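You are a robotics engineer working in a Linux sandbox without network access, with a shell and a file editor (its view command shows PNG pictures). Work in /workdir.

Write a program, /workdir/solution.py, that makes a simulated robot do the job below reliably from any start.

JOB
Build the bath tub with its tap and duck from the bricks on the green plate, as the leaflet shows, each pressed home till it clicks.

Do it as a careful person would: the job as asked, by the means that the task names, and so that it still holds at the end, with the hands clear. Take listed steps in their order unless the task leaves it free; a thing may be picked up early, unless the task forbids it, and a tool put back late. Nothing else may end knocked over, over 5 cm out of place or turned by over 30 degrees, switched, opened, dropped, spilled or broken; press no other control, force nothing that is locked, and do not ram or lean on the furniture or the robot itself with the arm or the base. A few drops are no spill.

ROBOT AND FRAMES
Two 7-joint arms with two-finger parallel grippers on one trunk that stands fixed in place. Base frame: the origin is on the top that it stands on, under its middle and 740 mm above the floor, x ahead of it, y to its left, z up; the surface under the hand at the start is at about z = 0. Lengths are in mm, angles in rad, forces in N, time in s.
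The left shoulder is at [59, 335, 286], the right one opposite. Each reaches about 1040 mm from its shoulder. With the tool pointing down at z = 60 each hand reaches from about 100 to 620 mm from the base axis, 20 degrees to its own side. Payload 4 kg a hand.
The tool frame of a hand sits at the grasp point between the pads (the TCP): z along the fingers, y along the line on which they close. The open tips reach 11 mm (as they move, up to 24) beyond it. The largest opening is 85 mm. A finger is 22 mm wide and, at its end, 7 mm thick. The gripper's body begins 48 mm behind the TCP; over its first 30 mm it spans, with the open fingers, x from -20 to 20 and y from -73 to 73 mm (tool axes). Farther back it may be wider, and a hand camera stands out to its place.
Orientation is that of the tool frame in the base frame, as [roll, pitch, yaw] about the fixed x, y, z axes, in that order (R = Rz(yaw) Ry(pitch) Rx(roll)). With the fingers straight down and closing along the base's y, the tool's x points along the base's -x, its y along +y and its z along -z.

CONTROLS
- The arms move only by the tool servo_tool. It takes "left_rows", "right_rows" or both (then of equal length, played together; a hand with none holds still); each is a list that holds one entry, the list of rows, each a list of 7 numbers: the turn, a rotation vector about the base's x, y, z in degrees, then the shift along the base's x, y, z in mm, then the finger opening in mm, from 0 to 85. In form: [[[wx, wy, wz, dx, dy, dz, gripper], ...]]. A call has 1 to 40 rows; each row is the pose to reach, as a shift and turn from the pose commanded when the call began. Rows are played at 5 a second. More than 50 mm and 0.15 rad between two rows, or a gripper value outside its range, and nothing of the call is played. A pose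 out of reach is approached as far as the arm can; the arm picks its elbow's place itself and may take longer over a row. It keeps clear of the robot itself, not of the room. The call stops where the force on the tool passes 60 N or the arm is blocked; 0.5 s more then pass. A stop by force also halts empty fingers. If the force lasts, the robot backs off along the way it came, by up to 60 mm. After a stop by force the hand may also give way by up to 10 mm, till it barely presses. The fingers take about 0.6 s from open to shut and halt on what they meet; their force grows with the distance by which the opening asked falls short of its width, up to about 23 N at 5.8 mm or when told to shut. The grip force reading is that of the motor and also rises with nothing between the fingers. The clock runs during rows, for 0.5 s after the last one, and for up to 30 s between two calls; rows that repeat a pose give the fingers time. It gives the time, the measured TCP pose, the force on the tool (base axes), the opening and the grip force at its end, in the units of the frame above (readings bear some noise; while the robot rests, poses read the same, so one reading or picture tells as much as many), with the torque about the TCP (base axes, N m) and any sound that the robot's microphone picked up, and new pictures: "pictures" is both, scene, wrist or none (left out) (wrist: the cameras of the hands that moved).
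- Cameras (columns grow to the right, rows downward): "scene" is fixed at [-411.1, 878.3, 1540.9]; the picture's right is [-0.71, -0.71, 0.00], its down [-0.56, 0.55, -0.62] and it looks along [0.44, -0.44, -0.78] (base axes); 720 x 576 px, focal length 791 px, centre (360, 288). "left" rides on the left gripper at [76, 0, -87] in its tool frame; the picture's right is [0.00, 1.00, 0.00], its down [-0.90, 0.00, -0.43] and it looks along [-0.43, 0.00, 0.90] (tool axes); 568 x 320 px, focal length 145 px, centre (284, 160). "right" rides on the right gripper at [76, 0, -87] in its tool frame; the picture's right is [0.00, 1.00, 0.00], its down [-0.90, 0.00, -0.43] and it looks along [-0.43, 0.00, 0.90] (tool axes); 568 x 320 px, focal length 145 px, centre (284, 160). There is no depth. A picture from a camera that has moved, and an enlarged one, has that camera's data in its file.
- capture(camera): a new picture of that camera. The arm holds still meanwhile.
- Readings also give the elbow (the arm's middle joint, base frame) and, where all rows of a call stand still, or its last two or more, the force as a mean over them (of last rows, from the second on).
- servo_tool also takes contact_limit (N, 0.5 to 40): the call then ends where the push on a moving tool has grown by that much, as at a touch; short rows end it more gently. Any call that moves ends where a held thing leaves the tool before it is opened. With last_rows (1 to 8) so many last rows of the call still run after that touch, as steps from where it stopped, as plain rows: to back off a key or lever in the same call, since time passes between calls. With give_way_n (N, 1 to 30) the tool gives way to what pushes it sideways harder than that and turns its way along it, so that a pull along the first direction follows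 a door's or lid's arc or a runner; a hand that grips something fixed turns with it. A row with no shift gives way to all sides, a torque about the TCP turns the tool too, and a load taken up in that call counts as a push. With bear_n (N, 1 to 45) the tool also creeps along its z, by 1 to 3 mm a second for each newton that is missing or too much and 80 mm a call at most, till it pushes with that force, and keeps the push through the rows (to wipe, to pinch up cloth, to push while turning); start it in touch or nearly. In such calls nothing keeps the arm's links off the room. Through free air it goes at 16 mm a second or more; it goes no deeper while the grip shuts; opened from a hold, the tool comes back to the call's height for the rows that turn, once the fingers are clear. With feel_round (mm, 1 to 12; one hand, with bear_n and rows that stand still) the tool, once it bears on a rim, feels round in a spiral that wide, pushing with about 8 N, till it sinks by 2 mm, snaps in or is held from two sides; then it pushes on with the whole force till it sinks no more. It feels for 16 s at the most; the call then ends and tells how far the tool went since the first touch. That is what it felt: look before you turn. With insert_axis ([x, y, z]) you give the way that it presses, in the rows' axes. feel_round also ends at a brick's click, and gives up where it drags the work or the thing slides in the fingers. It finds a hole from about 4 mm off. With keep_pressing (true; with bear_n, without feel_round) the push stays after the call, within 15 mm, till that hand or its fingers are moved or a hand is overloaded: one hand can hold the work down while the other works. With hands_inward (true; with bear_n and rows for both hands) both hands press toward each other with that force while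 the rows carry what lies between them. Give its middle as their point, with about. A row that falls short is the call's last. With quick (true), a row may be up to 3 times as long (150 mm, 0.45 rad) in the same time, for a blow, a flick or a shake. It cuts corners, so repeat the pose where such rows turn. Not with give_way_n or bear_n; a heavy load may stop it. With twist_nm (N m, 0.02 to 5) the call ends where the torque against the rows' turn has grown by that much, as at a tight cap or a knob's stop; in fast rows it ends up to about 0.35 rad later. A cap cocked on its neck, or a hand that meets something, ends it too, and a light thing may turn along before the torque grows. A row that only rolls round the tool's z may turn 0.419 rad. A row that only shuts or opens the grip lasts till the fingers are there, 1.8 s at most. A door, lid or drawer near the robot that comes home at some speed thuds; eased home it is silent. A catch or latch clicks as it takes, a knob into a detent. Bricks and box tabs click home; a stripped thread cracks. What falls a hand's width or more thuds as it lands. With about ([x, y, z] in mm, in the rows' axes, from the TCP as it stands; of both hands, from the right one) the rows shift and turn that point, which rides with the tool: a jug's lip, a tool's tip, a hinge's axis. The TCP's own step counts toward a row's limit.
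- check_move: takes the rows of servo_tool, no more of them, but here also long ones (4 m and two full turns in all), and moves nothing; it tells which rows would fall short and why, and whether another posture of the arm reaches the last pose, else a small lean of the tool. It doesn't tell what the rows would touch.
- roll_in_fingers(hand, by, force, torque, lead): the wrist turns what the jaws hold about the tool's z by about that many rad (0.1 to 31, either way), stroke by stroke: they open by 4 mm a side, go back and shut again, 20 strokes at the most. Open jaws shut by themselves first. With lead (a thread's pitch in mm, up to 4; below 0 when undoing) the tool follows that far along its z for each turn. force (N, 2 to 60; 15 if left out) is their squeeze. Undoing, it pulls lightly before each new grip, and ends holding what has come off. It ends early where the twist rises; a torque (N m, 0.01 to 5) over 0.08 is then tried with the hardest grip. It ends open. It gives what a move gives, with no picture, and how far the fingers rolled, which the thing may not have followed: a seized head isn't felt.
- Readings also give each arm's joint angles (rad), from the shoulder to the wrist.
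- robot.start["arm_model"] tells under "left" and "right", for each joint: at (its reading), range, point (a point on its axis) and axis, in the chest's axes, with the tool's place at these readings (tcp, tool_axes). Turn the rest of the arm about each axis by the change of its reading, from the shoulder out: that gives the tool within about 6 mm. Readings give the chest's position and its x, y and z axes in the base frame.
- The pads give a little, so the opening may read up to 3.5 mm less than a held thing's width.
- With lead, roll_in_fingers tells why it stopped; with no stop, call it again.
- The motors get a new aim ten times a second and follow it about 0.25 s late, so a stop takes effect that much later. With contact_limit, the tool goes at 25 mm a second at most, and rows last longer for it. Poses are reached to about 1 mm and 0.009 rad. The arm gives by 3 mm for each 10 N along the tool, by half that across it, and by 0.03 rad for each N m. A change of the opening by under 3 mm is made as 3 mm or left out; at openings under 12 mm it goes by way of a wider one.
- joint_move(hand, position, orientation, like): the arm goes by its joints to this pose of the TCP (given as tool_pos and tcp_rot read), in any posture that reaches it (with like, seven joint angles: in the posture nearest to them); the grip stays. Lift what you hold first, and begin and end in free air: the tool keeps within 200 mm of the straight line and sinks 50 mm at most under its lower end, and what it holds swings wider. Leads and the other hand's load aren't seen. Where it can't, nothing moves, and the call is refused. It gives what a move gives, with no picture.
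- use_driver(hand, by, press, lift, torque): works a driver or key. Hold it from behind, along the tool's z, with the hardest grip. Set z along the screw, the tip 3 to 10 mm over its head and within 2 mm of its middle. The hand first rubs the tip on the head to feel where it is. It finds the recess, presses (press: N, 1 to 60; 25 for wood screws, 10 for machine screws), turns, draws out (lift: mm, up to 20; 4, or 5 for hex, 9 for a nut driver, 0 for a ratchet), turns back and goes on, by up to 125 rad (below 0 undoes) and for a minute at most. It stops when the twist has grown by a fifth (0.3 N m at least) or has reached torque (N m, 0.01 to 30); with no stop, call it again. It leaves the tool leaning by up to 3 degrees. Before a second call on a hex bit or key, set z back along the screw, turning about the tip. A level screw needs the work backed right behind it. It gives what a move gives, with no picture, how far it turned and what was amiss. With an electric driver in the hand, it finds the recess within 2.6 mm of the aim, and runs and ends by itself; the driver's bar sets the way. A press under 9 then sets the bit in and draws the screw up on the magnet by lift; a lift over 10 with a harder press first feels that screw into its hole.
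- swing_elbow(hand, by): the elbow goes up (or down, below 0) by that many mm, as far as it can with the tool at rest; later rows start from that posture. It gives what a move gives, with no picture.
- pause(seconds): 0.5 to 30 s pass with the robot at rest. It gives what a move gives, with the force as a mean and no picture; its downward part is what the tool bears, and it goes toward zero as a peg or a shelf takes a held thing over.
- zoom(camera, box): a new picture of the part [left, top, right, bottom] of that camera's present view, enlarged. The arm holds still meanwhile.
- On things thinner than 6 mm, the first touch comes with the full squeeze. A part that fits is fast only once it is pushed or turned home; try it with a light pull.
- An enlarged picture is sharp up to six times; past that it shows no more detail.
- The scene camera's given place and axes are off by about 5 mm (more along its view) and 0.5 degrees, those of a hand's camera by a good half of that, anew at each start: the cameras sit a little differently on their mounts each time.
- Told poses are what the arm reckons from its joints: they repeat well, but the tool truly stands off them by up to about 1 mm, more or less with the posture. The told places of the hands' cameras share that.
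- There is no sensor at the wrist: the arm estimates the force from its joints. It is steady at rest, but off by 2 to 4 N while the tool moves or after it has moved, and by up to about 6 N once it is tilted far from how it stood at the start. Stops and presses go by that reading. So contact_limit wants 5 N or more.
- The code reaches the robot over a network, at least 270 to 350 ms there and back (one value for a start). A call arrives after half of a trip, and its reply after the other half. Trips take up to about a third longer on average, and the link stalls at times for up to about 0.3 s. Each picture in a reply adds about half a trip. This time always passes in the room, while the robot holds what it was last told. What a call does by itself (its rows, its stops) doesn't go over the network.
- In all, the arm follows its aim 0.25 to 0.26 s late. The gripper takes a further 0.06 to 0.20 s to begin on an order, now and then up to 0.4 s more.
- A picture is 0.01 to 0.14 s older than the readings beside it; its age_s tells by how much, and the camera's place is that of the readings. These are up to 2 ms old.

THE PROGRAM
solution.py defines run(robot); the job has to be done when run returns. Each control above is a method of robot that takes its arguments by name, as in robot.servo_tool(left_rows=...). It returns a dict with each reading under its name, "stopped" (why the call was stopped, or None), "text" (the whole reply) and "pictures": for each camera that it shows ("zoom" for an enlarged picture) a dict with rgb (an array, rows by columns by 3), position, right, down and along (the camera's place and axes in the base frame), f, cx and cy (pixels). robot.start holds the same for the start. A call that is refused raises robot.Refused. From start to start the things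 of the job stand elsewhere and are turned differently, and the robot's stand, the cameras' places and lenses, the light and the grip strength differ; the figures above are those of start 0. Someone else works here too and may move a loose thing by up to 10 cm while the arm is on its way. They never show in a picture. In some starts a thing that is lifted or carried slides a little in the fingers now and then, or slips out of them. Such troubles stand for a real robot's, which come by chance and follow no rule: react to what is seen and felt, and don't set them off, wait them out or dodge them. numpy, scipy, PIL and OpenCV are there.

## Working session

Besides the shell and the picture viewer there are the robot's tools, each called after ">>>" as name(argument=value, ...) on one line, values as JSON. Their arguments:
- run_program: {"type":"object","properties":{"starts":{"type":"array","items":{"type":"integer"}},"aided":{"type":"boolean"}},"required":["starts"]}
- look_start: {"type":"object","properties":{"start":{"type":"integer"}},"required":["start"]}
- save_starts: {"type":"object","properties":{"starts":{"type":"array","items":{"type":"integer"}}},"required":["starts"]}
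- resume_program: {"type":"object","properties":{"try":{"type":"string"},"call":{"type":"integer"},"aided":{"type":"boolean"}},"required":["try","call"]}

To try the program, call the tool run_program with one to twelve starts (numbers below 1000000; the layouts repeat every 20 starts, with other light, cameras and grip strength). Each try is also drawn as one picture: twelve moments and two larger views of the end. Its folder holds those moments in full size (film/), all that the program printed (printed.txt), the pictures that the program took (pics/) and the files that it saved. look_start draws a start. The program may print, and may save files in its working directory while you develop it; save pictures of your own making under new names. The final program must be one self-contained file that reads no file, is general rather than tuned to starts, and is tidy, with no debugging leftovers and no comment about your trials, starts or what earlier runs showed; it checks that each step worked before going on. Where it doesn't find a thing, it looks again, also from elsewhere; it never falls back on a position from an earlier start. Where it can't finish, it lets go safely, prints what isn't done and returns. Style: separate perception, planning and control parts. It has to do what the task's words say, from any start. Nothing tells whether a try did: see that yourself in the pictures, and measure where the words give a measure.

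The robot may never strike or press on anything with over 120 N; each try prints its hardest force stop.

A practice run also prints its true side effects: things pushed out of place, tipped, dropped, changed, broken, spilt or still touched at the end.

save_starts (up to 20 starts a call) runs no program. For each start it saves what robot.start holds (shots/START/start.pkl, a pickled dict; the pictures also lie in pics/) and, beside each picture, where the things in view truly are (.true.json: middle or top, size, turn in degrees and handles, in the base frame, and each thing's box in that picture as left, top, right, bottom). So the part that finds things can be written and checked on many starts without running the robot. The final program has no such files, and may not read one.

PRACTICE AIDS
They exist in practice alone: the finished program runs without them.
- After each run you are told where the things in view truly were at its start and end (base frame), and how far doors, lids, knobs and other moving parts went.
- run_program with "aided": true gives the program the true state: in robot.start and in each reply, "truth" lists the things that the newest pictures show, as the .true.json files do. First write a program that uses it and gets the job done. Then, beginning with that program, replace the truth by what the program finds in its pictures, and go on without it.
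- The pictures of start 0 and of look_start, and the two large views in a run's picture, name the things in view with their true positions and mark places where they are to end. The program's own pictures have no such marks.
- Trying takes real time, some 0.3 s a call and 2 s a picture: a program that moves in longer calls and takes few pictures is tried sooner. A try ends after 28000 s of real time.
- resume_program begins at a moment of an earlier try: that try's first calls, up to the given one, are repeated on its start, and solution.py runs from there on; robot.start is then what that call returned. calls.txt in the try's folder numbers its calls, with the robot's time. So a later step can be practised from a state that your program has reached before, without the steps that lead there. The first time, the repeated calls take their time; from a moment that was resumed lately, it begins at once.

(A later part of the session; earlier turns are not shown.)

```bash
cd /workdir; cat dev/src/c_plan.py; cat dev/make.sh
```

```text
# ======================================================================================
# Planning
# ======================================================================================

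BOARD_H = 6.0
LOOSE_H = 32.0                # nothing that lies loose on the table reaches higher
FINGER_HALF = 11.0
WIDEST = 70.0                 # that the fingers can be set round
HOVER = 50.0                  # a hand looks at a piece from this far above its grasp
TOOL_DOWN = pose_of(rotvec=(math.pi, 0, 0))

# How the hand may lean to take a fallen piece (one way its camera soon meets the table), and to let it go.
LEANS = np.radians(np.arange(-40, 80, 10))
RELEASES = [TOOL_DOWN @ pose_of(rotvec=turn) for turn in [*((0, lean, 0) for lean in LEANS), (0.8, 0, 0), (-0.8, 0, 0)]]


def hand_pose(x, y, z, yaw):
    return pose_of((x, y, z), (0, 0, yaw)) @ TOOL_DOWN


def straight(start, goal, step, turn_step=0.12):
    """Poses on the straight way to `goal`, without the start."""
    distance, angle = gap_between(start, goal)
    count = max(1, math.ceil(max(distance / step, angle / turn_step)))
    shift, turn = goal[:3, 3] - start[:3, 3], rotvec_of(inverse(start) @ goal)
    return [pose_of(shift * k / count) @ start @ pose_of(rotvec=turn * k / count) for k in range(1, count + 1)]


def tip_reach(opening):
    """How far the fingertips stand beyond the TCP. They swing on an arc."""
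    return math.sqrt(57 ** 2 - (opening / 2 - 6.3) ** 2) - 32.95


def hand_boxes(opening):
    """The hand as boxes (low corner, high corner) in the tool frame, from the fingertips back."""
    tip, gap = tip_reach(opening), opening / 2
    finger = [((-FINGER_HALF, gap, tip - 14), (FINGER_HALF, gap + 8, tip)),
              ((-FINGER_HALF, gap, tip - 38), (FINGER_HALF, gap + 12, tip - 14)),
              ((-14, gap + 3, tip - 38), (14, gap + 23, tip - 24)),
              ((-19, gap - 4, -48), (19, gap + 33, tip - 38))]
    boxes = [box for low, high in finger
             for box in ((low, high), ((low[0], -high[1], low[2]), (high[0], -low[1], high[2])))]
    body, wrist = ((-20, -73, -100), (20, 73, -48)), ((-45, -45, -330), (45, 45, -80))
    camera = ((50, -45, -120), (100, 45, -72))
    return np.array([*boxes, body, wrist, camera], float)


def skin(low, high, step):
    """Points on the faces of a box."""
    axes = [np.linspace(a, b, math.ceil((b - a) / step) + 1) for a, b in zip(low, high)]
    points = np.array(list(itertools.product(*axes)))
    return points[np.any((points == low) | (points == high), axis=1)]


@lru_cache(maxsize=None)
def hand_points(opening):
    """Points round the hand, in the tool frame: close on the fingers, with a margin farther back."""
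    boxes = hand_boxes(opening)
    return np.vstack([*(skin(low, high, 4) for low, high in boxes[:4]),
                      *(skin(low - 1, high + 1, 9) for low, high in boxes[4:8]),
                      *(skin(low - 5, high + 5, 18) for low, high in boxes[8:])])


def footprint(kind, margin=0.0):
    """Points all over a piece's underside."""
    half = kind.half + margin
    points = skin([*-half, 0], [*half, 0], 4)
    return points[np.linalg.norm(points, axis=1) <= half[0] + 1] if kind.round else points


def heights_at(heights, points):
    cells = np.clip(np.round(cells_of(points)).astype(int), 0, np.array(heights.shape[::-1]) - 1)
    return heights[cells[..., 1], cells[..., 0]]


def clearance(heights, pose, points):
    """The least height of some points over what is under them."""
    points = apply(pose, points)
    return float((points[:, 2] - heights_at(heights, points)).min())


def add_piece(heights, kind, pose, grow):
    """Raises the heights to a piece's top, which slopes if the piece does."""
    corners = corners_of(kind, pose)
    rows, cols = region(corners, grow)
    top = np.full(len(rows), corners[:, 2].max())
    if pose[2, 2] > 0.9:
        lid = apply(pose, [0, 0, kind.height + STUD_H])
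        top = np.minimum(top, lid[2] - (places_of(rows, cols) - lid[:2]) @ pose[:2, 2] / pose[2, 2])
    heights[rows, cols] = np.maximum(heights[rows, cols], top)


class World:
    """What is known of the table: the fixed things, the loose pieces, and the work on its base plate."""

    def __init__(self):
        self.board = None
        self.fixed = table_grid()
        self.pieces = []
        self.spots = []           # where something lies that was not made out
        self.work = None
        self.built = 0
        self.tried = []           # tool poses that have been tried since the last piece went home

    @property
    def target(self):
        """The pose that the next piece is to get."""
        return self.work @ MODEL[self.built][1]

    @property
    def headroom(self):
        """How far above its place the next piece is clear of all that is built."""
        top = max(place[2, 3] + kind.height for kind, place in work_parts(self.built)) + STUD_H
        return top + 20 - MODEL[self.built][1][2, 3]

    @property
    def ledges(self):
        """The planes on the work on which a fallen piece can lie."""
        tops = {round(place[2, 3] + kind.height + STUD_H, 1) for kind, place in work_parts(self.built)}
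        return [self.work @ pose_of((0, 0, top)) for top in sorted(tops)]

    @property
    def missing(self):
        """The kinds that are still needed but not known to lie anywhere."""
        return Counter(kind for kind, _ in MODEL[self.built:]) - Counter(piece.kind for piece in self.pieces)

    @property
    def wanted(self):
        """The loose pieces of the kind that comes next."""
        return [piece for piece in self.pieces if piece.kind is MODEL[self.built][0]]

    def times_tried(self, tool):
        return sum(within(tool, other, 8, 0.12) for other in self.tried)

    def on_work(self, piece):
        return bool(np.all(np.abs(apply(inverse(self.work), piece.middle)[:2]) < BASE.half))

    def in_work(self, piece):
        """Whether what was seen as a loose piece is a part of the work itself."""
        return any(np.all(np.abs(apply(inverse(self.work @ place), piece.middle) - [0, 0, kind.height / 2])
                          < [*kind.half, kind.height / 2 + 1]) for kind, place in MODEL[:self.built])

    def has_room_for(self, piece):
        """Whether a piece can be where it seems to lie."""
        return (corners_of(piece.kind, piece.pose)[:, 2].min() > -8 and not self.in_work(piece)
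                and not any(overlapping(piece, other) for other in self.pieces))

    def work_screens(self):
        return [box_of(kind, self.work @ place, 1.0) for kind, place in MODEL[:self.built]]

    def set_fixed(self, board, backdrop, shoulders):
        self.board, self.fixed = board, backdrop.copy()
        if board is not None:
            fill(self.fixed, board, BOARD_H, grow=1.0)
        for shoulder in shoulders:
            fill(self.fixed, [shoulder], shoulder[2] + 60, grow=52)

    def heights(self, without=None, grow=1.0, grow_work=1.0):
        heights = self.fixed.copy()
        for piece in self.pieces:
            if piece is not without:
                add_piece(heights, piece.kind, piece.pose, grow)
        if self.work is not None:
            for kind, place in work_parts(self.built):
                add_piece(heights, kind, self.work @ place, grow_work)
        return heights

    def travel_heights(self):
        """Heights to pass over, with room for things that may have been moved since they were seen."""
        return np.maximum(self.heights(grow=10, grow_work=35), LOOSE_H)

    def settled(self, piece, eye):
        """A piece seen from afar, slid along the sight line until it rests on the table or the board."""
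        if self.on_work(piece):
            return piece
        pose = upright(piece.pose) if tilt_of(piece.pose) < 0.08 else piece.pose
        sink = clearance(np.minimum(self.fixed, BOARD_H), pose, footprint(piece.kind, -4))
        sight = pose[:3, 3] - eye
        return Piece(piece.kind, pose_of(-sink * sight / sight[2]) @ pose if sink < 7 else pose, piece.score)

    def note(self, piece):
        """Takes in a piece that was seen, in place of any known one that it overlaps."""
        self.pieces = [other for other in self.pieces if not overlapping(piece, other)] + [piece]

    def margin_on_board(self, point):
        if self.board is None:
            return math.inf
        return cv2.pointPolygonTest(self.board.astype(np.float32), (float(point[0]), float(point[1])), True)


def overlapping(a, b):
    """Whether two pieces claim the same room."""
    return any(np.all(np.abs(apply(inverse(first.pose), second.middle) - [0, 0, first.kind.height / 2])
                      < [*first.kind.half + 6, first.kind.height / 2 + 8]) for first, second in ((a, b), (b, a)))


@lru_cache(maxsize=None)
def joints_of(index):
    """For each piece that a piece of the model sits on: the first and last stud column they share, along its x."""
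    kind, place = MODEL[index]
    joints = []
    for other, below in work_parts(index):
        shared = [x for x in np.unique(kind.studs[:, 0]) if abs(place[0, 3] + x - below[0, 3]) < other.half[0]]
        if shared and abs(below[2, 3] + other.height - place[2, 3]) < 0.1:
            joints.append((min(shared), max(shared)))
    return joints


def bearing_middle(index):
    """Where along a piece a push bears evenly on the studs under it."""
    return (np.min(joints_of(index)) + np.max(joints_of(index))) / 2


def free_side(index):
    """The way along x (1 or -1) that leads a piece away from a neighbour on its own level; 0 if it has none."""
    kind, place = MODEL[index]
    for other, beside in MODEL[:index]:
        apart = place[0, 3] - beside[0, 3]
        if abs(apart) < kind.half[0] + other.half[0] + 1 and beside[2, 3] + other.height > place[2, 3] + 0.1:
            return math.copysign(1, apart)
    return 0


class Reach:
    """What an arm can reach, from the robot's model of it."""

    MOST_ROLL, MOST_SPIN, MOST_SWIVEL, LEAST_BEND = 2.45, 2.8, 1.9, 0.35

    def __init__(self, start, side):
        model = start["arm_model"][side]
        points = np.array(start["chest position"]) + np.array(model["point"]) @ np.array(start["chest axes"])
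        self.shoulder = np.array([*points[0][:2], points[1][2]])
        self.other_shoulder = self.shoulder * [1, -1, 1]
        self.outward = np.sign(self.shoulder[1])
        self.rest = hand_pose(*self.shoulder[:2] + [190, self.outward * 230], 330, self.outward * 0.85)
        self.hand_length = math.dist(model["tcp"], model["point"][5])
        self.upper, self.fore = upper, fore = math.dist(points[1], points[3]), math.dist(points[3], points[5])
        far, near = np.sqrt(upper ** 2 + fore ** 2 + 2 * upper * fore * np.cos(model["range"][3]))
        self.near, self.far = near + 16, far - 16
        self.most_bend = model["range"][5][1] - 0.2
        self.swing_sense = np.sign(model["axis"][0][2])
        self.roll_sense = -np.sign(np.dot(model["axis"][6], model["tool_axes"][2]))

    def wrist(self, pose):
        """The wrist as seen from the shoulder: radius, bearing and height."""
        x, y, z = pose[:3, 3] - self.hand_length * pose[:3, 2] - self.shoulder
        return np.array([math.hypot(x, y), math.atan2(y, x), z])

    def roll(self, pose):
        """How far the hand's camera is turned from facing away from the shoulder."""
        return wrap(yaw_of(pose) - self.wrist(pose)[1])

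    def wrist_angles(self, pose):
        """How the hand stands to the forearm, with the elbow up: the swivel of its bend, the bend, and its own spin."""
        radius, bearing, height = self.wrist(pose)
        span = math.hypot(radius, height)
        dip = math.acos((self.fore ** 2 + span ** 2 - self.upper ** 2) / (2 * self.fore * span))
        forearm = turn_z(bearing) @ pose_of(rotvec=(0, math.pi / 2 - math.atan2(height, radius) + dip, 0))
        hand = forearm[:3, :3].T @ pose[:3, :3]
        swivel, spin = math.atan2(hand[1, 2], hand[0, 2]), math.atan2(-hand[2, 1], hand[2, 0])
        return swivel, math.acos(np.clip(hand[2, 2], -1, 1)), spin

    def plain_posture(self, pose):
        """About the joint angles with which the arm stands in one upright plane, its hand high and pointing down."""
        swing, roll = self.swing_sense * self.wrist(pose)[1], self.roll_sense * self.roll(pose)
        return [float(swing), 0.0, 0.0, 1.85, 0.0, 1.4, float(roll)]

    def strain(self, *poses):
        """A cost for the worst of some tool poses; infinite if one is out of reach."""
        worst = 0.0
        for pose in poses:
            radius, _, height = self.wrist(pose)
            span, roll = math.hypot(radius, height), abs(self.roll(pose))
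            beside = math.dist((pose[:3, 3] - self.hand_length * pose[:3, 2])[:2], self.other_shoulder[:2])
            spare = min(span - self.near, self.far - span, radius - 150, beside - 110)
            if spare < 0 or roll > self.MOST_ROLL:
                return math.inf
            swivel, bend, spin = self.wrist_angles(pose)
            if min(self.MOST_SWIVEL - abs(swivel), self.MOST_SPIN - abs(spin),
                   bend - self.LEAST_BEND, self.most_bend - bend) < 0:
                return math.inf
            worst = max(worst, 2 * math.exp(-spare / 25) + max(roll / 2, abs(spin) / 2.4) ** 4)
        return worst


def route(arm, goal, heights, load=None):
    """Poses that take a hand to `goal`: round its shoulder, and over all that stands between.

    `load` are points on a held piece, in the tool frame. A load is carried low.
    """
    reach, ends = arm.reach, (arm.pose, goal)
    last_joint = reach.roll_sense * arm.joints[6]
    rolls = last_joint + wrap(reach.roll(arm.pose) - last_joint), reach.roll(goal)
    leans = [rotvec_of(turn_z(-yaw_of(pose)) @ pose @ TOOL_DOWN) for pose in ends]
    first, last = (np.array([*reach.wrist(pose), roll, *lean]) for pose, roll, lean in zip(ends, rolls, leans))
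    points = hand_points(round(arm.opening))
    if load is not None:
        points = np.vstack([points, load])
    sweep = (gap_between(*ends)[0] + 60 * abs(last[3] - first[3]))
    shares = np.linspace(0, 1, math.ceil(sweep / 8) + 2)
    poses, needs = [], []
    for share in shares:
        radius, bearing, height, roll, *lean = first + share * (last - first)
        pose = turn_z(bearing + roll) @ pose_of(rotvec=lean) @ TOOL_DOWN
        wrist = reach.shoulder + [radius * math.cos(bearing), radius * math.sin(bearing), height]
        pose[:3, 3] = wrist + reach.hand_length * pose[:3, 2]
        crowded = math.sqrt(max(0.0, reach.near ** 2 - radius ** 2)) - height if radius < reach.near else -math.inf
        spare = min(clearance(heights, pose, points) - 14, -crowded)
        low = min(end[2, 3] for end in ends) if load is not None and 0 < share < 1 else pose[2, 3]
        poses.append(pose)
        needs.append(max(low, pose[2, 3] - spare))
    apart = np.abs(shares[:, None] - shares) * sweep
    levels = (np.array(needs) - 1.2 * np.maximum(apart - 20, 0)).max(axis=1)
    return thinned([arm.pose, *(raised(pose, level - pose[2, 3]) for pose, level in zip(poses, levels)), goal])


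def turning_stops(arm, goal, heights):
    """Stops on a hand's way, so that it neither turns close to the other arm's shoulder nor goes far while it leans."""
    stops = []
    distance, angle = gap_between(arm.pose, goal)
    for end in (arm.pose, goal) if angle > 0.2 else ():
        erect = upright(end) @ TOOL_DOWN
        if math.dist(end[:2, 3], arm.reach.other_shoulder[:2]) < 200:
            way = np.array([330, 0]) - end[:2, 3]
            stop = pose_of((*180 * way / np.linalg.norm(way), 0)) @ end
        elif tilt_of(end) > 0.5 and (distance > 60 or angle > 0.5) and arm.reach.strain(erect) < math.inf:
            stop = erect
        else:
            continue
        stops.append(raised(stop, max(0.0, 35 - clearance(heights, stop, hand_points(round(arm.opening))))))
    return stops


def thinned(poses, step=32.0, turn_step=0.13):
    """Evenly spaced poses along a path, one to a row. Its first and last legs are kept, with a halt at the corner."""
    first_halt, last_halt = (int(gap_between(*leg)[0] > 5) for leg in (poses[:2], poses[-2:]))
    rows = straight(poses[0], poses[1], step * 0.6) + [poses[1]] * first_halt
    fine = [pose for a, b in zip(poses[1:-2], poses[2:-1]) for pose in straight(a, b, step / 4, turn_step / 4)]
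    for pose, following in zip(fine, fine[1:]):
        distance, angle = gap_between(rows[-1], following)
        if distance > step or angle > turn_step:
            rows.append(pose)
    return rows + [poses[-2]] * (1 + last_halt) + straight(poses[-2], poses[-1], step * 0.5)


@dataclass(eq=False)
class Grasp:
    """A way to take a piece."""
    arm: object
    piece: Piece
    tool: np.ndarray      # the tool's pose when the fingers shut
    hold: np.ndarray      # the piece's pose in the tool frame; of a fallen piece, the pose it is to settle in
    width: float
    opening: float
    direct: bool          # the piece can be built in from this hold

    @property
    def hover(self):
        return raised(self.entry, HOVER - 24)

    @property
    def entry(self):
        """The pose from which the fingers slide down along the piece's sides."""
        return pose_of(-24 * downhill(self.tool[:3, 1])) @ self.tool


def downhill(normal):
    """The steepest way down in a plane."""
    way = normal * normal[2] - [0, 0, 1]
    return way / np.linalg.norm(way)


def spins_of(kind):
    """The turns about its studs at which the jaws can be set on a piece."""
    return np.linspace(0, 2 * math.pi, 16 if kind.round else 4, endpoint=False)


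@lru_cache(maxsize=None)
def ways_to_hold(kind, middle, plain):
    """Ways to take an upright piece, as (cost, tool pose in its frame, width between the pads, hold).

    Plain ones stand square over the piece near `middle`, as it has to be held to be pressed home.
    """
    tips = [(0, 1.3), (0.4, 2.1), (1.2, 2.9), (2.5, 3.6)] if kind.height < BRICK_H else [(0, 8), (0.6, 11), (2, 13.5)]
    leans = [0] if plain else [0, *(sign * lean for lean in (0.15, 0.3, 0.45, 0.6, 0.75) for sign in (1, -1))]
    ways = []
    for spin in spins_of(kind):
        endwise = kind.cols != kind.rows and abs(math.sin(spin)) > 0.5
        width = 2 * kind.half[0 if endwise else 1]
        if endwise and (plain or width > WIDEST):
            continue
        room = 4 if plain or kind.round else kind.half[1 if endwise else 0] - 8
        shifts = sorted({0, room, -room, room / 2, -room / 2})
        for lean, shift, (cost, tip) in itertools.product(leans, shifts, tips):
            if lean and kind.height == BRICK_H:
                tip = max(2.0, tip - 14 * abs(lean))
            pose = (pose_of((middle if plain else 0, 0, tip + FINGER_HALF * abs(math.sin(lean))), (0, 0, spin))
                    @ pose_of((shift, 0, 0), (0, lean, 0)) @ pose_of((0, 0, tip_reach(width))) @ TOOL_DOWN)
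            cost += 4 * abs(lean) + abs(shift) * (0.5 if plain else 0.1) + endwise + 0.8 * abs(math.sin(2 * spin))
            ways.append((cost, pose, width, inverse(pose)))
    return ways


def rightings_left(kind, pose):
    """How often a piece has yet to be turned to stand upright, once it has settled on the table from a pose."""
    x, y, z = np.abs(pose[2, :3]) / [*kind.half, kind.height / 2 + 1.5]
    if z > (math.hypot(x, y) if kind.round else max(x, y)):
        return 0 if pose[2, 2] > 0 else 2
    return 3 if x > y and 2 * kind.half[0] > WIDEST else 1


def release_cost(kind, pose):
    """How bad it is to let a piece go in a pose, of which the turn about y is not quite sure."""
    doubts = (pose_of(rotvec=(0, doubt, 0)) for doubt in np.linspace(-0.4, 0.4, 5))
    return 2 * sum(rightings_left(kind, doubt @ pose) for doubt in doubts) + 4 * (1 - pose[2, 2])


def pad_places(face):
    """Where the fingertips can stand on a face, given as points in the tool's axes: as (cost, x, z)."""
    x, _, z = face.T
    for shift, depth in itertools.product(range(-48, 49, 6), (6, 9, 13, 18, 24)):
        under = z[np.abs(x - shift) < FINGER_HALF - 2]
        tips = under.min(initial=math.inf) + depth
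        touching = np.sum(under < tips - 1)
        if touching >= 3 and z.min() > tips - 50:
            yield 8 / touching + 0.02 * abs(shift), shift, tips


def best_release(kind, hold, width):
    """How to lean the hand to let a piece go as near to upright as can be, with the hand clear of the table.

    Gives the cost, and the pose in the tool frame in which the piece is to settle; or None.
    """
    options = [(tilt_of(tool) ** 2 + 2 * abs(tool[2, 1]) + release_cost(kind, tool @ hold), tool) for tool in RELEASES]
    for cost, tool in sorted(options, key=lambda option: option[0]):
        corners = corners_of(kind, tool @ hold)
        if apply(tool, hand_points(round(width + 10)))[:, 2].min() > corners[:, 2].min() + 2:
            lengthwise = abs(hold[0, 0]) + abs(hold[2, 0]) > abs(hold[1, 0])
            rest = pose_of((*corners[:, :2].mean(axis=0), corners[:, 2].min()))
            return cost, inverse(tool) @ rest @ turn_z(0 if lengthwise else math.pi / 2)
    return None


def ways_to_right(piece):
    """Ways to take a fallen piece, like those of ways_to_hold. The hand leans to take it, and back to let it go."""
    kind, ways = piece.kind, []
    body = np.vstack([footprint(kind) + [0, 0, z] for z in np.linspace(0, kind.height, round(kind.height / 3) + 1)])
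    for closing in np.array([*((math.cos(spin), math.sin(spin), 0) for spin in spins_of(kind)), (0, 0, 1), (0, 0, -1)]):
        width = kind.height + STUD_H if closing[2] else 2 * np.linalg.norm(kind.half * closing[:2])
        jaws = piece.pose[:3, :3] @ closing
        if width > WIDEST or abs(jaws[2]) > 0.72:
            continue
        level = pose_of(piece.middle)
        level[:3, :3] = np.column_stack([np.cross(jaws, downhill(jaws)), jaws, downhill(jaws)])
        face = body[body @ closing > (body @ closing).max() - 1.5]
        for lean in LEANS:
            frame = inverse(piece.pose) @ level @ pose_of(rotvec=(0, lean, 0))
            for cost, shift, tips in sorted(pad_places(apply(inverse(frame), face)))[:12]:
                tool = frame @ pose_of((shift, 0, tips - tip_reach(width)))
                if release := best_release(kind, inverse(tool), width):
                    ways.append((cost + lean ** 2 + 3 * abs(jaws[2]) + release[0], tool, width, release[1]))
    return ways


def placing_strain(world, arm, hold, heights):
    """The cost of building in the next piece from a hold; infinite if it can't be done."""
    tool = world.target @ inverse(hold)
    strain = arm.reach.strain(tool, raised(tool, world.headroom))
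    if (strain == math.inf or clearance(heights, tool, hand_points(46)) < 1.5
            or clearance(heights, world.target, footprint(MODEL[world.built][0], -5)) < -STUD_H - 3):
        return math.inf
    return strain + 2 * world.times_tried(tool)


def best_grasp(world, arms, pieces, plain):
    """The best way to take one of some pieces, or None. What has been tried before counts against a way."""
    options = []
    heights = {piece: world.heights(without=piece) for piece in pieces}
    for piece in pieces:
        if piece.fallen:
            ways = [] if plain else ways_to_right(piece)
        else:
            ways = ways_to_hold(piece.kind, bearing_middle(world.built) if plain else 0.0, plain)
        for arm, (cost, way, width, hold) in itertools.product(arms, ways):
            if plain:
                cost += placing_strain(world, arm, hold, heights[piece])
            for turn in piece.kind.turns if plain else [0]:
                tool = piece.pose @ turn_z(turn) @ way
                total = cost + arm.reach.strain(tool, raised(tool, HOVER)) if cost < math.inf else cost
                if total < math.inf and (tried := world.times_tried(tool)) < 2:
                    distance, angle = gap_between(arm.pose, raised(tool, HOVER))
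                    total += 4 * tried + 0.3 * min(distance / 40, 1) + distance / 500 + 0.35 * angle
                    options += [(total + extra, Grasp(arm, piece, tool, hold, width, round(width + gap), plain))
                                for extra, gap in ((0, 14), (0.5, 9), (1.5, 5.5))]
    for _, grasp in sorted(options, key=lambda option: option[0]):
        poses = [(grasp.tool, grasp.opening), (grasp.tool, round(grasp.width) + 3), (grasp.entry, grasp.opening)]
        if all(clearance(heights[grasp.piece], pose, hand_points(opening)) > 0.5 for pose, opening in poses):
            return grasp
    return None


def plan_grasp(world, arms):
    """A grasp for the next piece. If it can't be built in from where it lies, one to move it, or a neighbour.

    A piece that has fallen over, or onto the work, comes first.
    """
    wanted = world.wanted
    strays = [piece for piece in world.pieces if piece.fallen or world.on_work(piece)]
    neighbours = [other for other in world.pieces if other not in wanted and any(
        math.dist(other.middle, piece.middle) < other.kind.half[0] + piece.kind.half[0] + 35 for piece in wanted)]
    choices = [([piece for piece in strays if piece in wanted], True), (strays, False),
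               (wanted, True), (wanted, False), (neighbours, False)]
    return next(filter(None, (best_grasp(world, arms, pieces, plain) for pieces, plain in choices)), None)


def plan_look(world, arms, place, opening):
    """An arm and a tool pose from which to look down on a place, from a new side each time; or None."""
    heights, options = world.heights(grow=10, grow_work=10), []
    for arm, quarter, rise, aside in itertools.product(arms, range(4), (0, 60, 120), (0, 60)):
        away = place[:2, 3] - arm.reach.shoulder[:2]
        spot = place[:2, 3] + aside * away / np.linalg.norm(away)
        pose = hand_pose(*spot, place[2, 3] + 30 + HOVER + rise, yaw_of(place) + quarter * math.pi / 2)
        pose = raised(pose, max(0.0, 15 - clearance(heights, pose, hand_points(opening))))
        cost = arm.reach.strain(pose) + 5 * world.times_tried(pose) + (pose[2, 3] - place[2, 3]) / 20 + aside / 3
        if cost < math.inf:
            options.append((cost, arm, pose))
    if not options:
        return None
    _, arm, pose = min(options, key=lambda option: option[0])
    world.tried.append(pose)
    return arm, pose


def plan_set_down(world, arms, arm, kind, hold, width):
    """A pose over a free, level spot at which to let a held piece go, if possible one from which it can be built in."""
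    heights, here = world.heights(grow=6, grow_work=12), arm.pose @ hold
    wanted, hand = kind is MODEL[world.built][0], hand_points(round(width + 10))
    stilts = max(0.0, -apply(inverse(hold), hand)[:, 2].min())

    def remoteness(spot):
        spans = [math.dist(spot, other.reach.shoulder[:2]) for other in arms]
        return math.dist(spot, here[:2, 3]) + 5 * sum(max(0, 290 - span, span - 640) for span in spans)

    under, fallback, tried = footprint(kind, 12), None, 0
    for spot in sorted(itertools.product(range(150, 490, 20), range(-440, 460, 20)), key=remoteness):
        level = float(heights_at(heights, spot))
        for turn in sorted(np.arange(-6, 6) * math.pi / 6, key=abs) if level <= BOARD_H and stilts < 15 else ():
            pose = pose_of((*spot, level), (0, 0, yaw_of(arm.pose) - yaw_of(inverse(hold)) + turn))
            tool = raised(pose, stilts) @ inverse(hold)
            if (np.any(heights_at(heights, apply(pose, under)) != level)
                    or arm.reach.strain(tool, raised(tool, HOVER)) > 1.5
                    or clearance(heights, raised(tool, 2), hand) < 0 or world.times_tried(tool)):
                continue
            if not wanted or best_grasp(world, arms, [Piece(kind, pose)], True):
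                return raised(pose, stilts)
            fallback, tried = raised(pose, stilts) if fallback is None else fallback, tried + 1
            if tried > 60:
                return fallback
    return fallback


#!/bin/bash
# make.sh [final] : joins the sources into solution.py (with dev logging unless "final")
cd /workdir
cat dev/src/*.py > /tmp/sol.py
if [ "$1" != final ]; then cat dev/debug.py >> /tmp/sol.py; [ -n "$1" ] && cat "$1" >> /tmp/sol.py; fi
python -m py_compile /tmp/sol.py && cp /tmp/sol.py solution.py && wc -l solution.py
```

```bash
cd /workdir; cat dev/src/d_control.py; cat dev/debug.py | head -80
```

```text
# ======================================================================================
# Control
# ======================================================================================

class Setback(Exception):
    """A step did not work. The job takes stock and tries again."""


@dataclass
class Load:
    """The piece in a hand."""
    kind: Kind
    hold: np.ndarray      # its pose in the tool frame
    width: float
    fallen: bool          # it takes that pose only as it settles


class Arm:
    """One arm with its gripper and its camera."""

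    TILE = np.array([142, 80])                  # the part of the camera's picture that one enlargement takes
    NEAR_TILES = [(213, 72), (213, 144)]        # between and before the fingers
    FAR_TILES = [(left, top) for left in (146, 280) for top in (0, 72, 144)]

    def __init__(self, robot, side):
        self.robot, self.side = robot, side
        self.reach = Reach(robot.start, side)
        self.clicks = 0           # joints heard to go home, less those heard to come apart
        self.mount = np.eye(4)
        self.load = None
        self._read(robot.start)
        self.asked_opening = min(85.0, self.opening)

    def _read(self, reply):
        heard = str(reply.get("heard", ""))
        self.clicks += heard.count("click") - heard.count("pop")
        if f"{self.side}_tool_pos" in reply:
            turn = Rotation.from_euler("xyz", reply[f"{self.side}_tcp_rot"]).as_rotvec()
            self.pose = pose_of(reply[f"{self.side}_tool_pos"], turn)
            self.force = np.array(reply[f"{self.side}_ft_force"], float)
            self.opening = float(np.clip(reply[f"{self.side}_opening"], 0, 85))
            self.joints = reply[f"{self.side}_joint angles"]

    def _call(self, name, **arguments):
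        try:
            reply = getattr(self.robot, name)(**arguments)
        except self.robot.Refused as refusal:
            raise Setback(f"the {self.side} arm refused a call: {refusal}") from refusal
        self._read(reply)
        return reply

    def _rows(self, rows, **options):
        """Plays rows of turn and shift. Tells whether they ran to their end."""
        rows = [[*map(float, row), float(self.asked_opening)] for row in rows]
        reply = self._call("servo_tool", **{f"{self.side}_rows": [rows]}, **options)
        if self.load and not self.holds(self.load.width):
            kind, self.load = self.load.kind, None
            raise Setback(f"the {kind.name} slipped out of the fingers")
        return not reply["stopped"]

    def holds(self, width):
        return -4.5 < self.opening - width < 3

    def follow(self, poses, **options):
        """Moves through poses, one to a row. Tells whether the last was reached without a stop."""
        poses = [*poses, poses[-1]]
        while poses:
            turns = (rotvec_of(pose @ inverse(self.pose)) for pose in poses[:40])
            rows = [[*np.degrees(turn), *(pose[:3, 3] - self.pose[:3, 3])]
                    for pose, turn in zip(poses, itertools.takewhile(lambda turn: np.linalg.norm(turn) < 2.7, turns))]
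            if not (self._rows(rows, **options) and within(self.pose, poses[len(rows) - 1], 7, 0.06)):
                return False
            poses = poses[len(rows):]
        return True

    def go(self, goal, step=15.0, **options):
        return self.follow(straight(self.pose, goal, step), **options)

    def feel_to(self, goal, step, limit):
        """Goes to a goal unless it touches something. A stop is believed once the next go gets no farther."""
        for _ in range(4):
            start = self.pose
            if self.go(goal, step, contact_limit=limit):
                return True
            if within(self.pose, start, 2, 0.02):
                break
        return False

    def settle(self, goal):
        """Comes down onto a near goal from straight above, since the arm leaves out steps of under a millimetre."""
        above = raised(goal, max(3.0, self.pose[2, 3] - goal[2, 3]))
        poses = [*straight(self.pose, above, 6), *straight(above, goal, 4)]
        return self.follow(poses, **({"contact_limit": 8} if len(poses) > 3 else {}))

    def shift(self, step):
        return self.go(pose_of(step) @ self.pose)

    def rise(self, height):
        return self.shift((0, 0, height))

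    def _swing_to(self, goal):
        """With the hand high up: goes to a pose by the joints, in the arm's plainest posture."""
        with contextlib.suppress(Setback):
            self._call("joint_move", hand=self.side, position=goal[:3, 3].tolist(), like=self.reach.plain_posture(goal),
                       orientation=Rotation.from_matrix(goal[:3, :3]).as_euler("xyz").tolist())

    def untwist(self):
        """Undoes the twist that the upper arm gathers as it moves about."""
        if abs(self.joints[2]) > 1.0:
            self._swing_to(self.pose)

    def unwind(self):
        """Frees a wrist that has come to the end of its range."""
        if max(abs(self.joints[4]), abs(self.joints[6])) > 2.9:
            self.rise(self.reach.rest[2, 3] - self.pose[2, 3])
            if self.pose[2, 3] > self.reach.rest[2, 3] - 100:
                self._swing_to(self.reach.rest)

    def grip(self, opening):
        self.asked_opening = opening
        self._rows([np.zeros(6)] * 2)

    def release(self, gap):
        width, self.load = self.load.width, None
        self.grip(min(85.0, width + gap))

    def press(self, limit, enough):
        """Pushes down in short steps until `enough(sink, push)` or the push reaches `limit`; then eases off.

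        An arm that gives under a load also strays outward, so its aim is led a little inward.
        """
        start, idle, depth, push = self.pose[2, 3], self.force[2], 0.0, 0.0
        inward = self.reach.shoulder[:2] - self.pose[:2, 3]
        way = np.array([0, 0, 0, *(0.13 * inward / np.linalg.norm(inward)), -1])
        while push < limit - 1.5 and depth < limit:
            step = float(np.clip((limit - push) / 4, 2, 6))
            count = math.ceil(step / 1.2)
            if not self._rows([way * step * min(k, count) / count for k in range(1, count + 2)]):
                return
            depth, push = depth + step, self.force[2] - idle
            if enough(start - self.pose[2, 3], push):
                break
        spring = depth - (start - self.pose[2, 3])
        self._rows([-way * spring * share for share in (0.4, 0.8, 1, 1)])

    def _view(self, picture):
        screens = [(self.pose, low - 1.5, high + 1.5) for low, high in hand_boxes(self.opening)[:-1]]
        return View(picture, self.mount, screens)

    def look(self, tiles=NEAR_TILES):
        boxes = [[*corner, *map(int, corner + self.TILE)] for corner in tiles]
        return [self._view(self._call("zoom", camera=self.side, box=box)["pictures"]["zoom"]) for box in boxes]

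    def look_wide(self):
        return self._view(self._call("capture", camera=self.side)["pictures"][self.side])




# ---------------------------------------------------------------- dev logging (not in the final file)
import functools, time, traceback, pickle
np.set_printoptions(precision=2, suppress=True, linewidth=220)
_LOG = open("log.txt", "w"); _S = dict(n=0, clock=0, pics=0, truth=None, job=None)
def _log(*a): print(f"[{_S['n']} {_S['clock']:.0f}s p{_S['pics']}]", *a, file=_LOG, flush=True)
def _p(pose): return f"{np.round(pose[:3,3],1).tolist()} yaw{math.degrees(yaw_of(pose)):.1f} t{math.degrees(tilt_of(pose)):.1f}"
def _d(a, b):
    o = inverse(b) @ a
    return f"{np.round(o[:3,3],2).tolist()} r{np.round(np.degrees(rotvec_of(o)),2).tolist()}"
def _wrap(owner, name, before=None, after=None):
    get = (lambda: owner[name]) if isinstance(owner, dict) else (lambda: getattr(owner, name))
    f = get()
    @functools.wraps(f)
    def g(*a, **k):
        if before: before(*a, **k)
        try: r = f(*a, **k)
        except Setback as e:
            if not getattr(e, "logged", 0): e.logged = 1; _log("SETBACK in", name, ":", e)
            raise
        if after: after(r, *a, **k)
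        return r
    owner.__setitem__(name, g) if isinstance(owner, dict) else setattr(owner, name, g)
def _after_call(r, arm, name, **k):
    _S["n"] += 1; _S["clock"] = r.get("clock", _S["clock"])
    if r.get("truth"): _S["truth"] = r["truth"]
    if name == "servo_tool":
        rows = k[arm.side + "_rows"][0]
        _log(f"  . {arm.side[0]} {len(rows)}r {np.round(rows[-1][3:6],1).tolist()} -> {_p(arm.pose)} F{arm.force} o{arm.opening:.1f} g{r.get(arm.side+'_grasp_force')}",
             r.get("stopped") or "", r.get("heard") or "", (np.round(arm.joints, 1).tolist() if len(rows) > 12 else ""))
    elif name == "joint_move":
        _log("  . joint_move", arm.side, _p(arm.pose), np.round(arm.joints, 1).tolist(), r.get("stopped") or "")
    else:
        _S["pics"] += 1
        if r.get("heard"): _log("  . heard", r["heard"])
_wrap(Arm, "_call", after=_after_call)
def _fit(r, *a, **k): _S["fit"] = r
_wrap(globals(), "fit_edges", after=_fit)
_wrap(globals(), "track_work", after=lambda r, v, b, last: _log("  work", None if r is None else (_p(r) + " moved " + _d(r, last)), f"{_S['fit'].studs:.2f}/{_S['fit'].outline:.2f} n{_S['fit'].samples}"))
_wrap(globals(), "track_piece", after=lambda r, v, kind, guess: _log("  piece", None if r is None else _d(r.pose, guess), f"{_S['fit'].studs:.2f}/{_S['fit'].outline:.2f} n{_S['fit'].samples}"))
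_wrap(globals(), "solve_mount", after=lambda r, s, h: _log("MOUNT", _d(r[0], np.eye(4)), "plate", _p(r[1]), f"misfit {r[2]:.2f}"))
_wrap(globals(), "plan_grasp", after=lambda g, *a: _log("plan", g and f"{g.arm.side} {g.piece.kind.name} at {_p(g.piece.pose)} s{g.piece.score:.2f} {"FALLEN w%.0f" % g.width if g.piece.fallen else ""} direct={g.direct} open{g.opening} tool {_p(g.tool)}"))
_wrap(globals(), "plan_set_down", after=lambda p, *a: _log("set down at", p is not None and _p(p)))
def _survey(r, job, shots):
    w = job.world
    _log("SURVEY work", _p(w.work), "board", None if w.board is None else w.board.round().tolist(), "missing", [k.name for k in w.missing])
    for p in w.pieces: _log("     -", p.kind.name, _p(p.pose), f"{p.score:.2f}")
_wrap(Job, "read_survey", after=_survey)
_wrap(Job, "inspect", before=lambda job, spot: _log("INSPECT", np.round(spot), "for", [k.name for k in job.world.missing]))
_wrap(globals(), "find_fallen", after=lambda ps, looks, kinds, spots: [_log("  FALLEN", p.kind.name, np.round(p.middle, 1), "up", p.pose[2, :3], f"{p.score:.2f}", "room", _S["job"].world.has_room_for(p)) for p in ps])
_wrap(Job, "sight", after=lambda r, job, arm: _log("  sight: piece in target", _d(arm.pose @ arm.load.hold, job.world.target), "tips in piece", apply(inverse(arm.load.hold), [0, 0, tip_reach(arm.load.width)])))
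_wrap(Job, "advance", before=lambda job: _log(f"===== {job.world.built} {MODEL[job.world.built][0].name}"))
_wrap(Job, "secure", before=lambda job, *a: _log("secure; clicks", job.clicks), after=lambda r, job, *a: _log("built", job.world.built))
_wrap(Arm, "press", before=lambda arm, limit, e: _log("press", limit))
for _n in ("take_stock", "pick", "place", "set_down", "push_home", "approach", "calibrate"):
    _wrap(Job, _n, before=functools.partial(lambda n, *a, **k: _log(n), _n))
def _before_release(arm, gap):
    job = _S["job"]
    if BIAS and job.unchecked and job.clicks:
        try:
            job.sight.__wrapped__(job, arm)
            t = job.world.target; o = inverse(t) @ arm.pose @ arm.load.hold
            _log("BIAS", arm.side, job.world.built, _d(arm.pose @ arm.load.hold, t), "camera at", round(math.degrees(yaw_of(inverse(t) @ arm.pose))))
        except Setback: pass
BIAS = False
_wrap(Arm, "release", before=_before_release)
_wrap(Job, "build", before=lambda job: _S.update(job=job))
_run = run
def run(robot):
    t = time.time()
    try: _run(robot)
    except Exception: _log(traceback.format_exc()); raise
    _log("END real", round(time.time() - t), "cpu", round(time.process_time()))
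```

```bash
cd /workdir; cat dev/src/a_model.py; cat dev/t_plan.py
```

```text
"""Builds the brick bath tub of the leaflet on the green base plate.

Parts of this file: the model, perception, planning, control, and the job itself.
Lengths are in mm, angles in rad. A pose is a 4 x 4 matrix. A piece's own frame lies in
the middle of its underside, with x along its length and z up through its studs.
"""
import contextlib
import copy
import itertools
import math
from collections import Counter
from dataclasses import dataclass
from functools import lru_cache

import cv2
import numpy as np
from scipy.optimize import least_squares
from scipy.spatial import KDTree
from scipy.spatial.transform import Rotation

# ======================================================================================
# The model
# ======================================================================================

PITCH = 16.0
BRICK_H, PLATE_H, STUD_H = 19.2, 6.4, 4.35
STUD_R, HOLE_R = 4.67, 2.92
WALL, TUBE_RADII = 2.6, (6.5, 4.3)      # what a piece's underside shows
PLAY = 0.2                    # a piece is this much smaller than its share of the stud grid


@dataclass(frozen=True)
class Kind:
    """A sort of piece."""
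    name: str
    colour: str
    cols: int
    height: float
    rows: int = 2
    round: bool = False

    @property
    def half(self):
        return np.array([self.cols * PITCH - PLAY, self.rows * PITCH - PLAY]) / 2

    @property
    def studs(self):
        """Middles of the studs' tops."""
        return np.array([[(i - (self.cols - 1) / 2) * PITCH, (j - (self.rows - 1) / 2) * PITCH,
                          self.height + STUD_H] for i in range(self.cols) for j in range(self.rows)])

    @property
    def turns(self):
        """Turns about z that leave the piece looking the same."""
        count = 4 if self.cols == self.rows else 2
        return [2 * math.pi * k / count for k in range(count)]


BASE = Kind("green base plate", "green", 12, PLATE_H, rows=6)
FOOT = Kind("pink round brick", "pink", 2, BRICK_H, round=True)
WHITE_8 = Kind("white 2x8 brick", "white", 8, BRICK_H)
WHITE_4 = Kind("white 2x4 brick", "white", 4, BRICK_H)
WHITE_2 = Kind("white 2x2 brick", "white", 2, BRICK_H)
WATER = Kind("light blue 2x4 plate", "blue", 4, PLATE_H)
PIPE = Kind("grey round brick", "grey", 2, BRICK_H, round=True)
SPOUT = Kind("grey 2x3 plate", "grey", 3, PLATE_H)
BODY = Kind("yellow 2x3 brick", "yellow", 3, BRICK_H)
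BEAK = Kind("orange 2x3 plate", "orange", 3, PLATE_H)
HEAD = Kind("yellow 2x2 brick", "yellow", 2, BRICK_H)

# The leaflet in its order: each piece with the first of the base plate's twelve stud
# columns that it covers. All pieces lie along the plate's two middle rows.
LEAFLET = [(FOOT, 2), (FOOT, 8), (WHITE_8, 2), (WHITE_4, 1), (WHITE_2, 5), (WHITE_4, 7),
           (WATER, 3), (WATER, 7), (PIPE, 1), (PIPE, 1), (SPOUT, 1), (BODY, 7), (BEAK, 6), (HEAD, 7)]
KINDS = list(dict.fromkeys(kind for kind, _ in LEAFLET))


def pose_of(position=(0, 0, 0), rotvec=(0, 0, 0)):
    pose = np.eye(4)
    pose[:3, :3] = Rotation.from_rotvec(np.array(rotvec, float)).as_matrix()
    pose[:3, 3] = position
    return pose


def turn_z(angle):
    return pose_of(rotvec=(0, 0, angle))


def inverse(pose):
    result = np.eye(4)
    result[:3, :3] = pose[:3, :3].T
    result[:3, 3] = -pose[:3, :3].T @ pose[:3, 3]
    return result


def apply(pose, points):
    return np.asarray(points, float) @ pose[:3, :3].T + pose[:3, 3]


def rotvec_of(pose):
    return Rotation.from_matrix(pose[:3, :3]).as_rotvec()


def yaw_of(pose):
    return math.atan2(pose[1, 0], pose[0, 0])


def tilt_of(pose):
    return math.acos(min(1.0, abs(pose[2, 2])))


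def wrap(angle):
    return (angle + math.pi) % (2 * math.pi) - math.pi


def raised(pose, height):
    return pose_of((0, 0, height)) @ pose


def upright(pose):
    return pose_of(pose[:3, 3], (0, 0, yaw_of(pose)))


def gap_between(a, b):
    """The distance and the angle between two poses."""
    return np.linalg.norm(a[:3, 3] - b[:3, 3]), np.linalg.norm(rotvec_of(inverse(a) @ b))


def within(a, b, distance, angle):
    return all(np.less(gap_between(a, b), (distance, angle)))


def nearest_turn(kind, pose, like):
    return min((pose @ turn_z(turn) for turn in kind.turns), key=lambda other: gap_between(other, like)[1])


def stack_leaflet():
    """Each piece of the leaflet with its pose on the base plate."""
    level = np.full(BASE.cols, BASE.height)
    parts = []
    for kind, first in LEAFLET:
        foot = level[first:first + kind.cols].max()
        level[first:first + kind.cols] = foot + kind.height
        parts.append((kind, pose_of(((first + (kind.cols - BASE.cols) / 2) * PITCH, 0, foot))))
    return parts


MODEL = stack_leaflet()


def work_parts(built):
    """The base plate with the first `built` pieces on it."""
    return [(BASE, np.eye(4)), *MODEL[:built]]


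def corners_of(kind, pose):
    """The corners of the room that a piece takes, with its studs."""
    ring = itertools.product((1, -1), repeat=2)
    if kind.round:
        ring = [(math.cos(angle), math.sin(angle)) for angle in np.arange(16) * math.pi / 8]
    return apply(pose, [[*(kind.half * corner), z] for corner in ring for z in (0, kind.height + STUD_H)])


@dataclass(eq=False)
class Piece:
    """A piece as it was seen."""
    kind: Kind
    pose: np.ndarray
    score: float = 1.0

    @property
    def middle(self):
        return apply(self.pose, [0, 0, self.kind.height / 2])

    @property
    def fallen(self):
        return self.pose[2, 2] < 0.9


exec(open('/workdir/dev/lib.py').read())
import pickle,time
from truth import load
NAMES={'pink round':FOOT,'white two-by-eight':WHITE_8,'white two-by-four':WHITE_4,'white two-by-two':WHITE_2,'light blue':WATER,'grey round':PIPE,'grey two-by-three':SPOUT,'yellow two-by-three':BODY,'orange':BEAK,'yellow two-by-two':HEAD}
class A:
    def __init__(s,st,side):
        s.side=side; s.reach=Reach(st,side); s.pose=pose_of((250,560 if side=='left' else -560,330))@turn_z(0.8 if side=='left' else -0.8)@TOOL_DOWN; s.joints=np.zeros(7); s.opening=46
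for s in range(20):
    st=pickle.load(open(f'/workdir/shots/{s}/start.pkl','rb')); arms=[A(st,'left'),A(st,'right')]
    w=World(); T=load(s); bd=table_grid()
    for t in T:
        if 'leaflet' in t['name']:
            x0=t['centre'][0]-96
            for k in range(0,140,2): fill(bd,[[x0+k,95],[x0+k,640],[800,640],[800,95]],min(275,10+2*k))
        if 'green' in t['name']: w.work=pose_of((*t['centre'][:2],6),(0,0,math.radians(t['yaw'])))
        for n,k in NAMES.items():
            if t['name'].startswith(n): w.pieces.append(Piece(k,pose_of((*t['centre'][:2],0.0),(0,0,math.radians(t['yaw'])))))
    for k in range(0,140,2): fill(bd,[[535+k,-800],[535+k,800],[800,800],[800,-800]],min(275,10+2*k))
    w.set_fixed(None,bd,[a.reach.shoulder for a in arms])
    out=[str([k.name for k in w.missing])]; t0=time.time()
    while w.built<14:
        g=plan_grasp(w,arms)
        if g is None: out.append('NONE'); w.built+=1; continue
        r=route(g.arm,g.hover,w.travel_heights())
        w.pieces.remove(g.piece)
        tag=g.arm.side[0].upper()+('' if g.opening==46 else str(g.opening))
        if g.direct: w.built+=1; out.append(tag)
        else:
            g.arm.pose=g.hover
            p=plan_set_down(w,arms,g.arm,g.piece.kind,g.hold,g.width)
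            out.append(f"[{tag} lean{math.degrees(tilt_of(g.tool)):.0f} {g.piece.kind.name} {g.piece.pose[:2,3].round().astype(int).tolist()}->{p[:2,3].round().astype(int).tolist()}]")
            w.pieces.append(Piece(g.piece.kind,p))
            g.arm.__init__(st,g.arm.side)
        if len(out)>30: break
    print(s,f'{time.time()-t0:.1f}s',' '.join(out))
```

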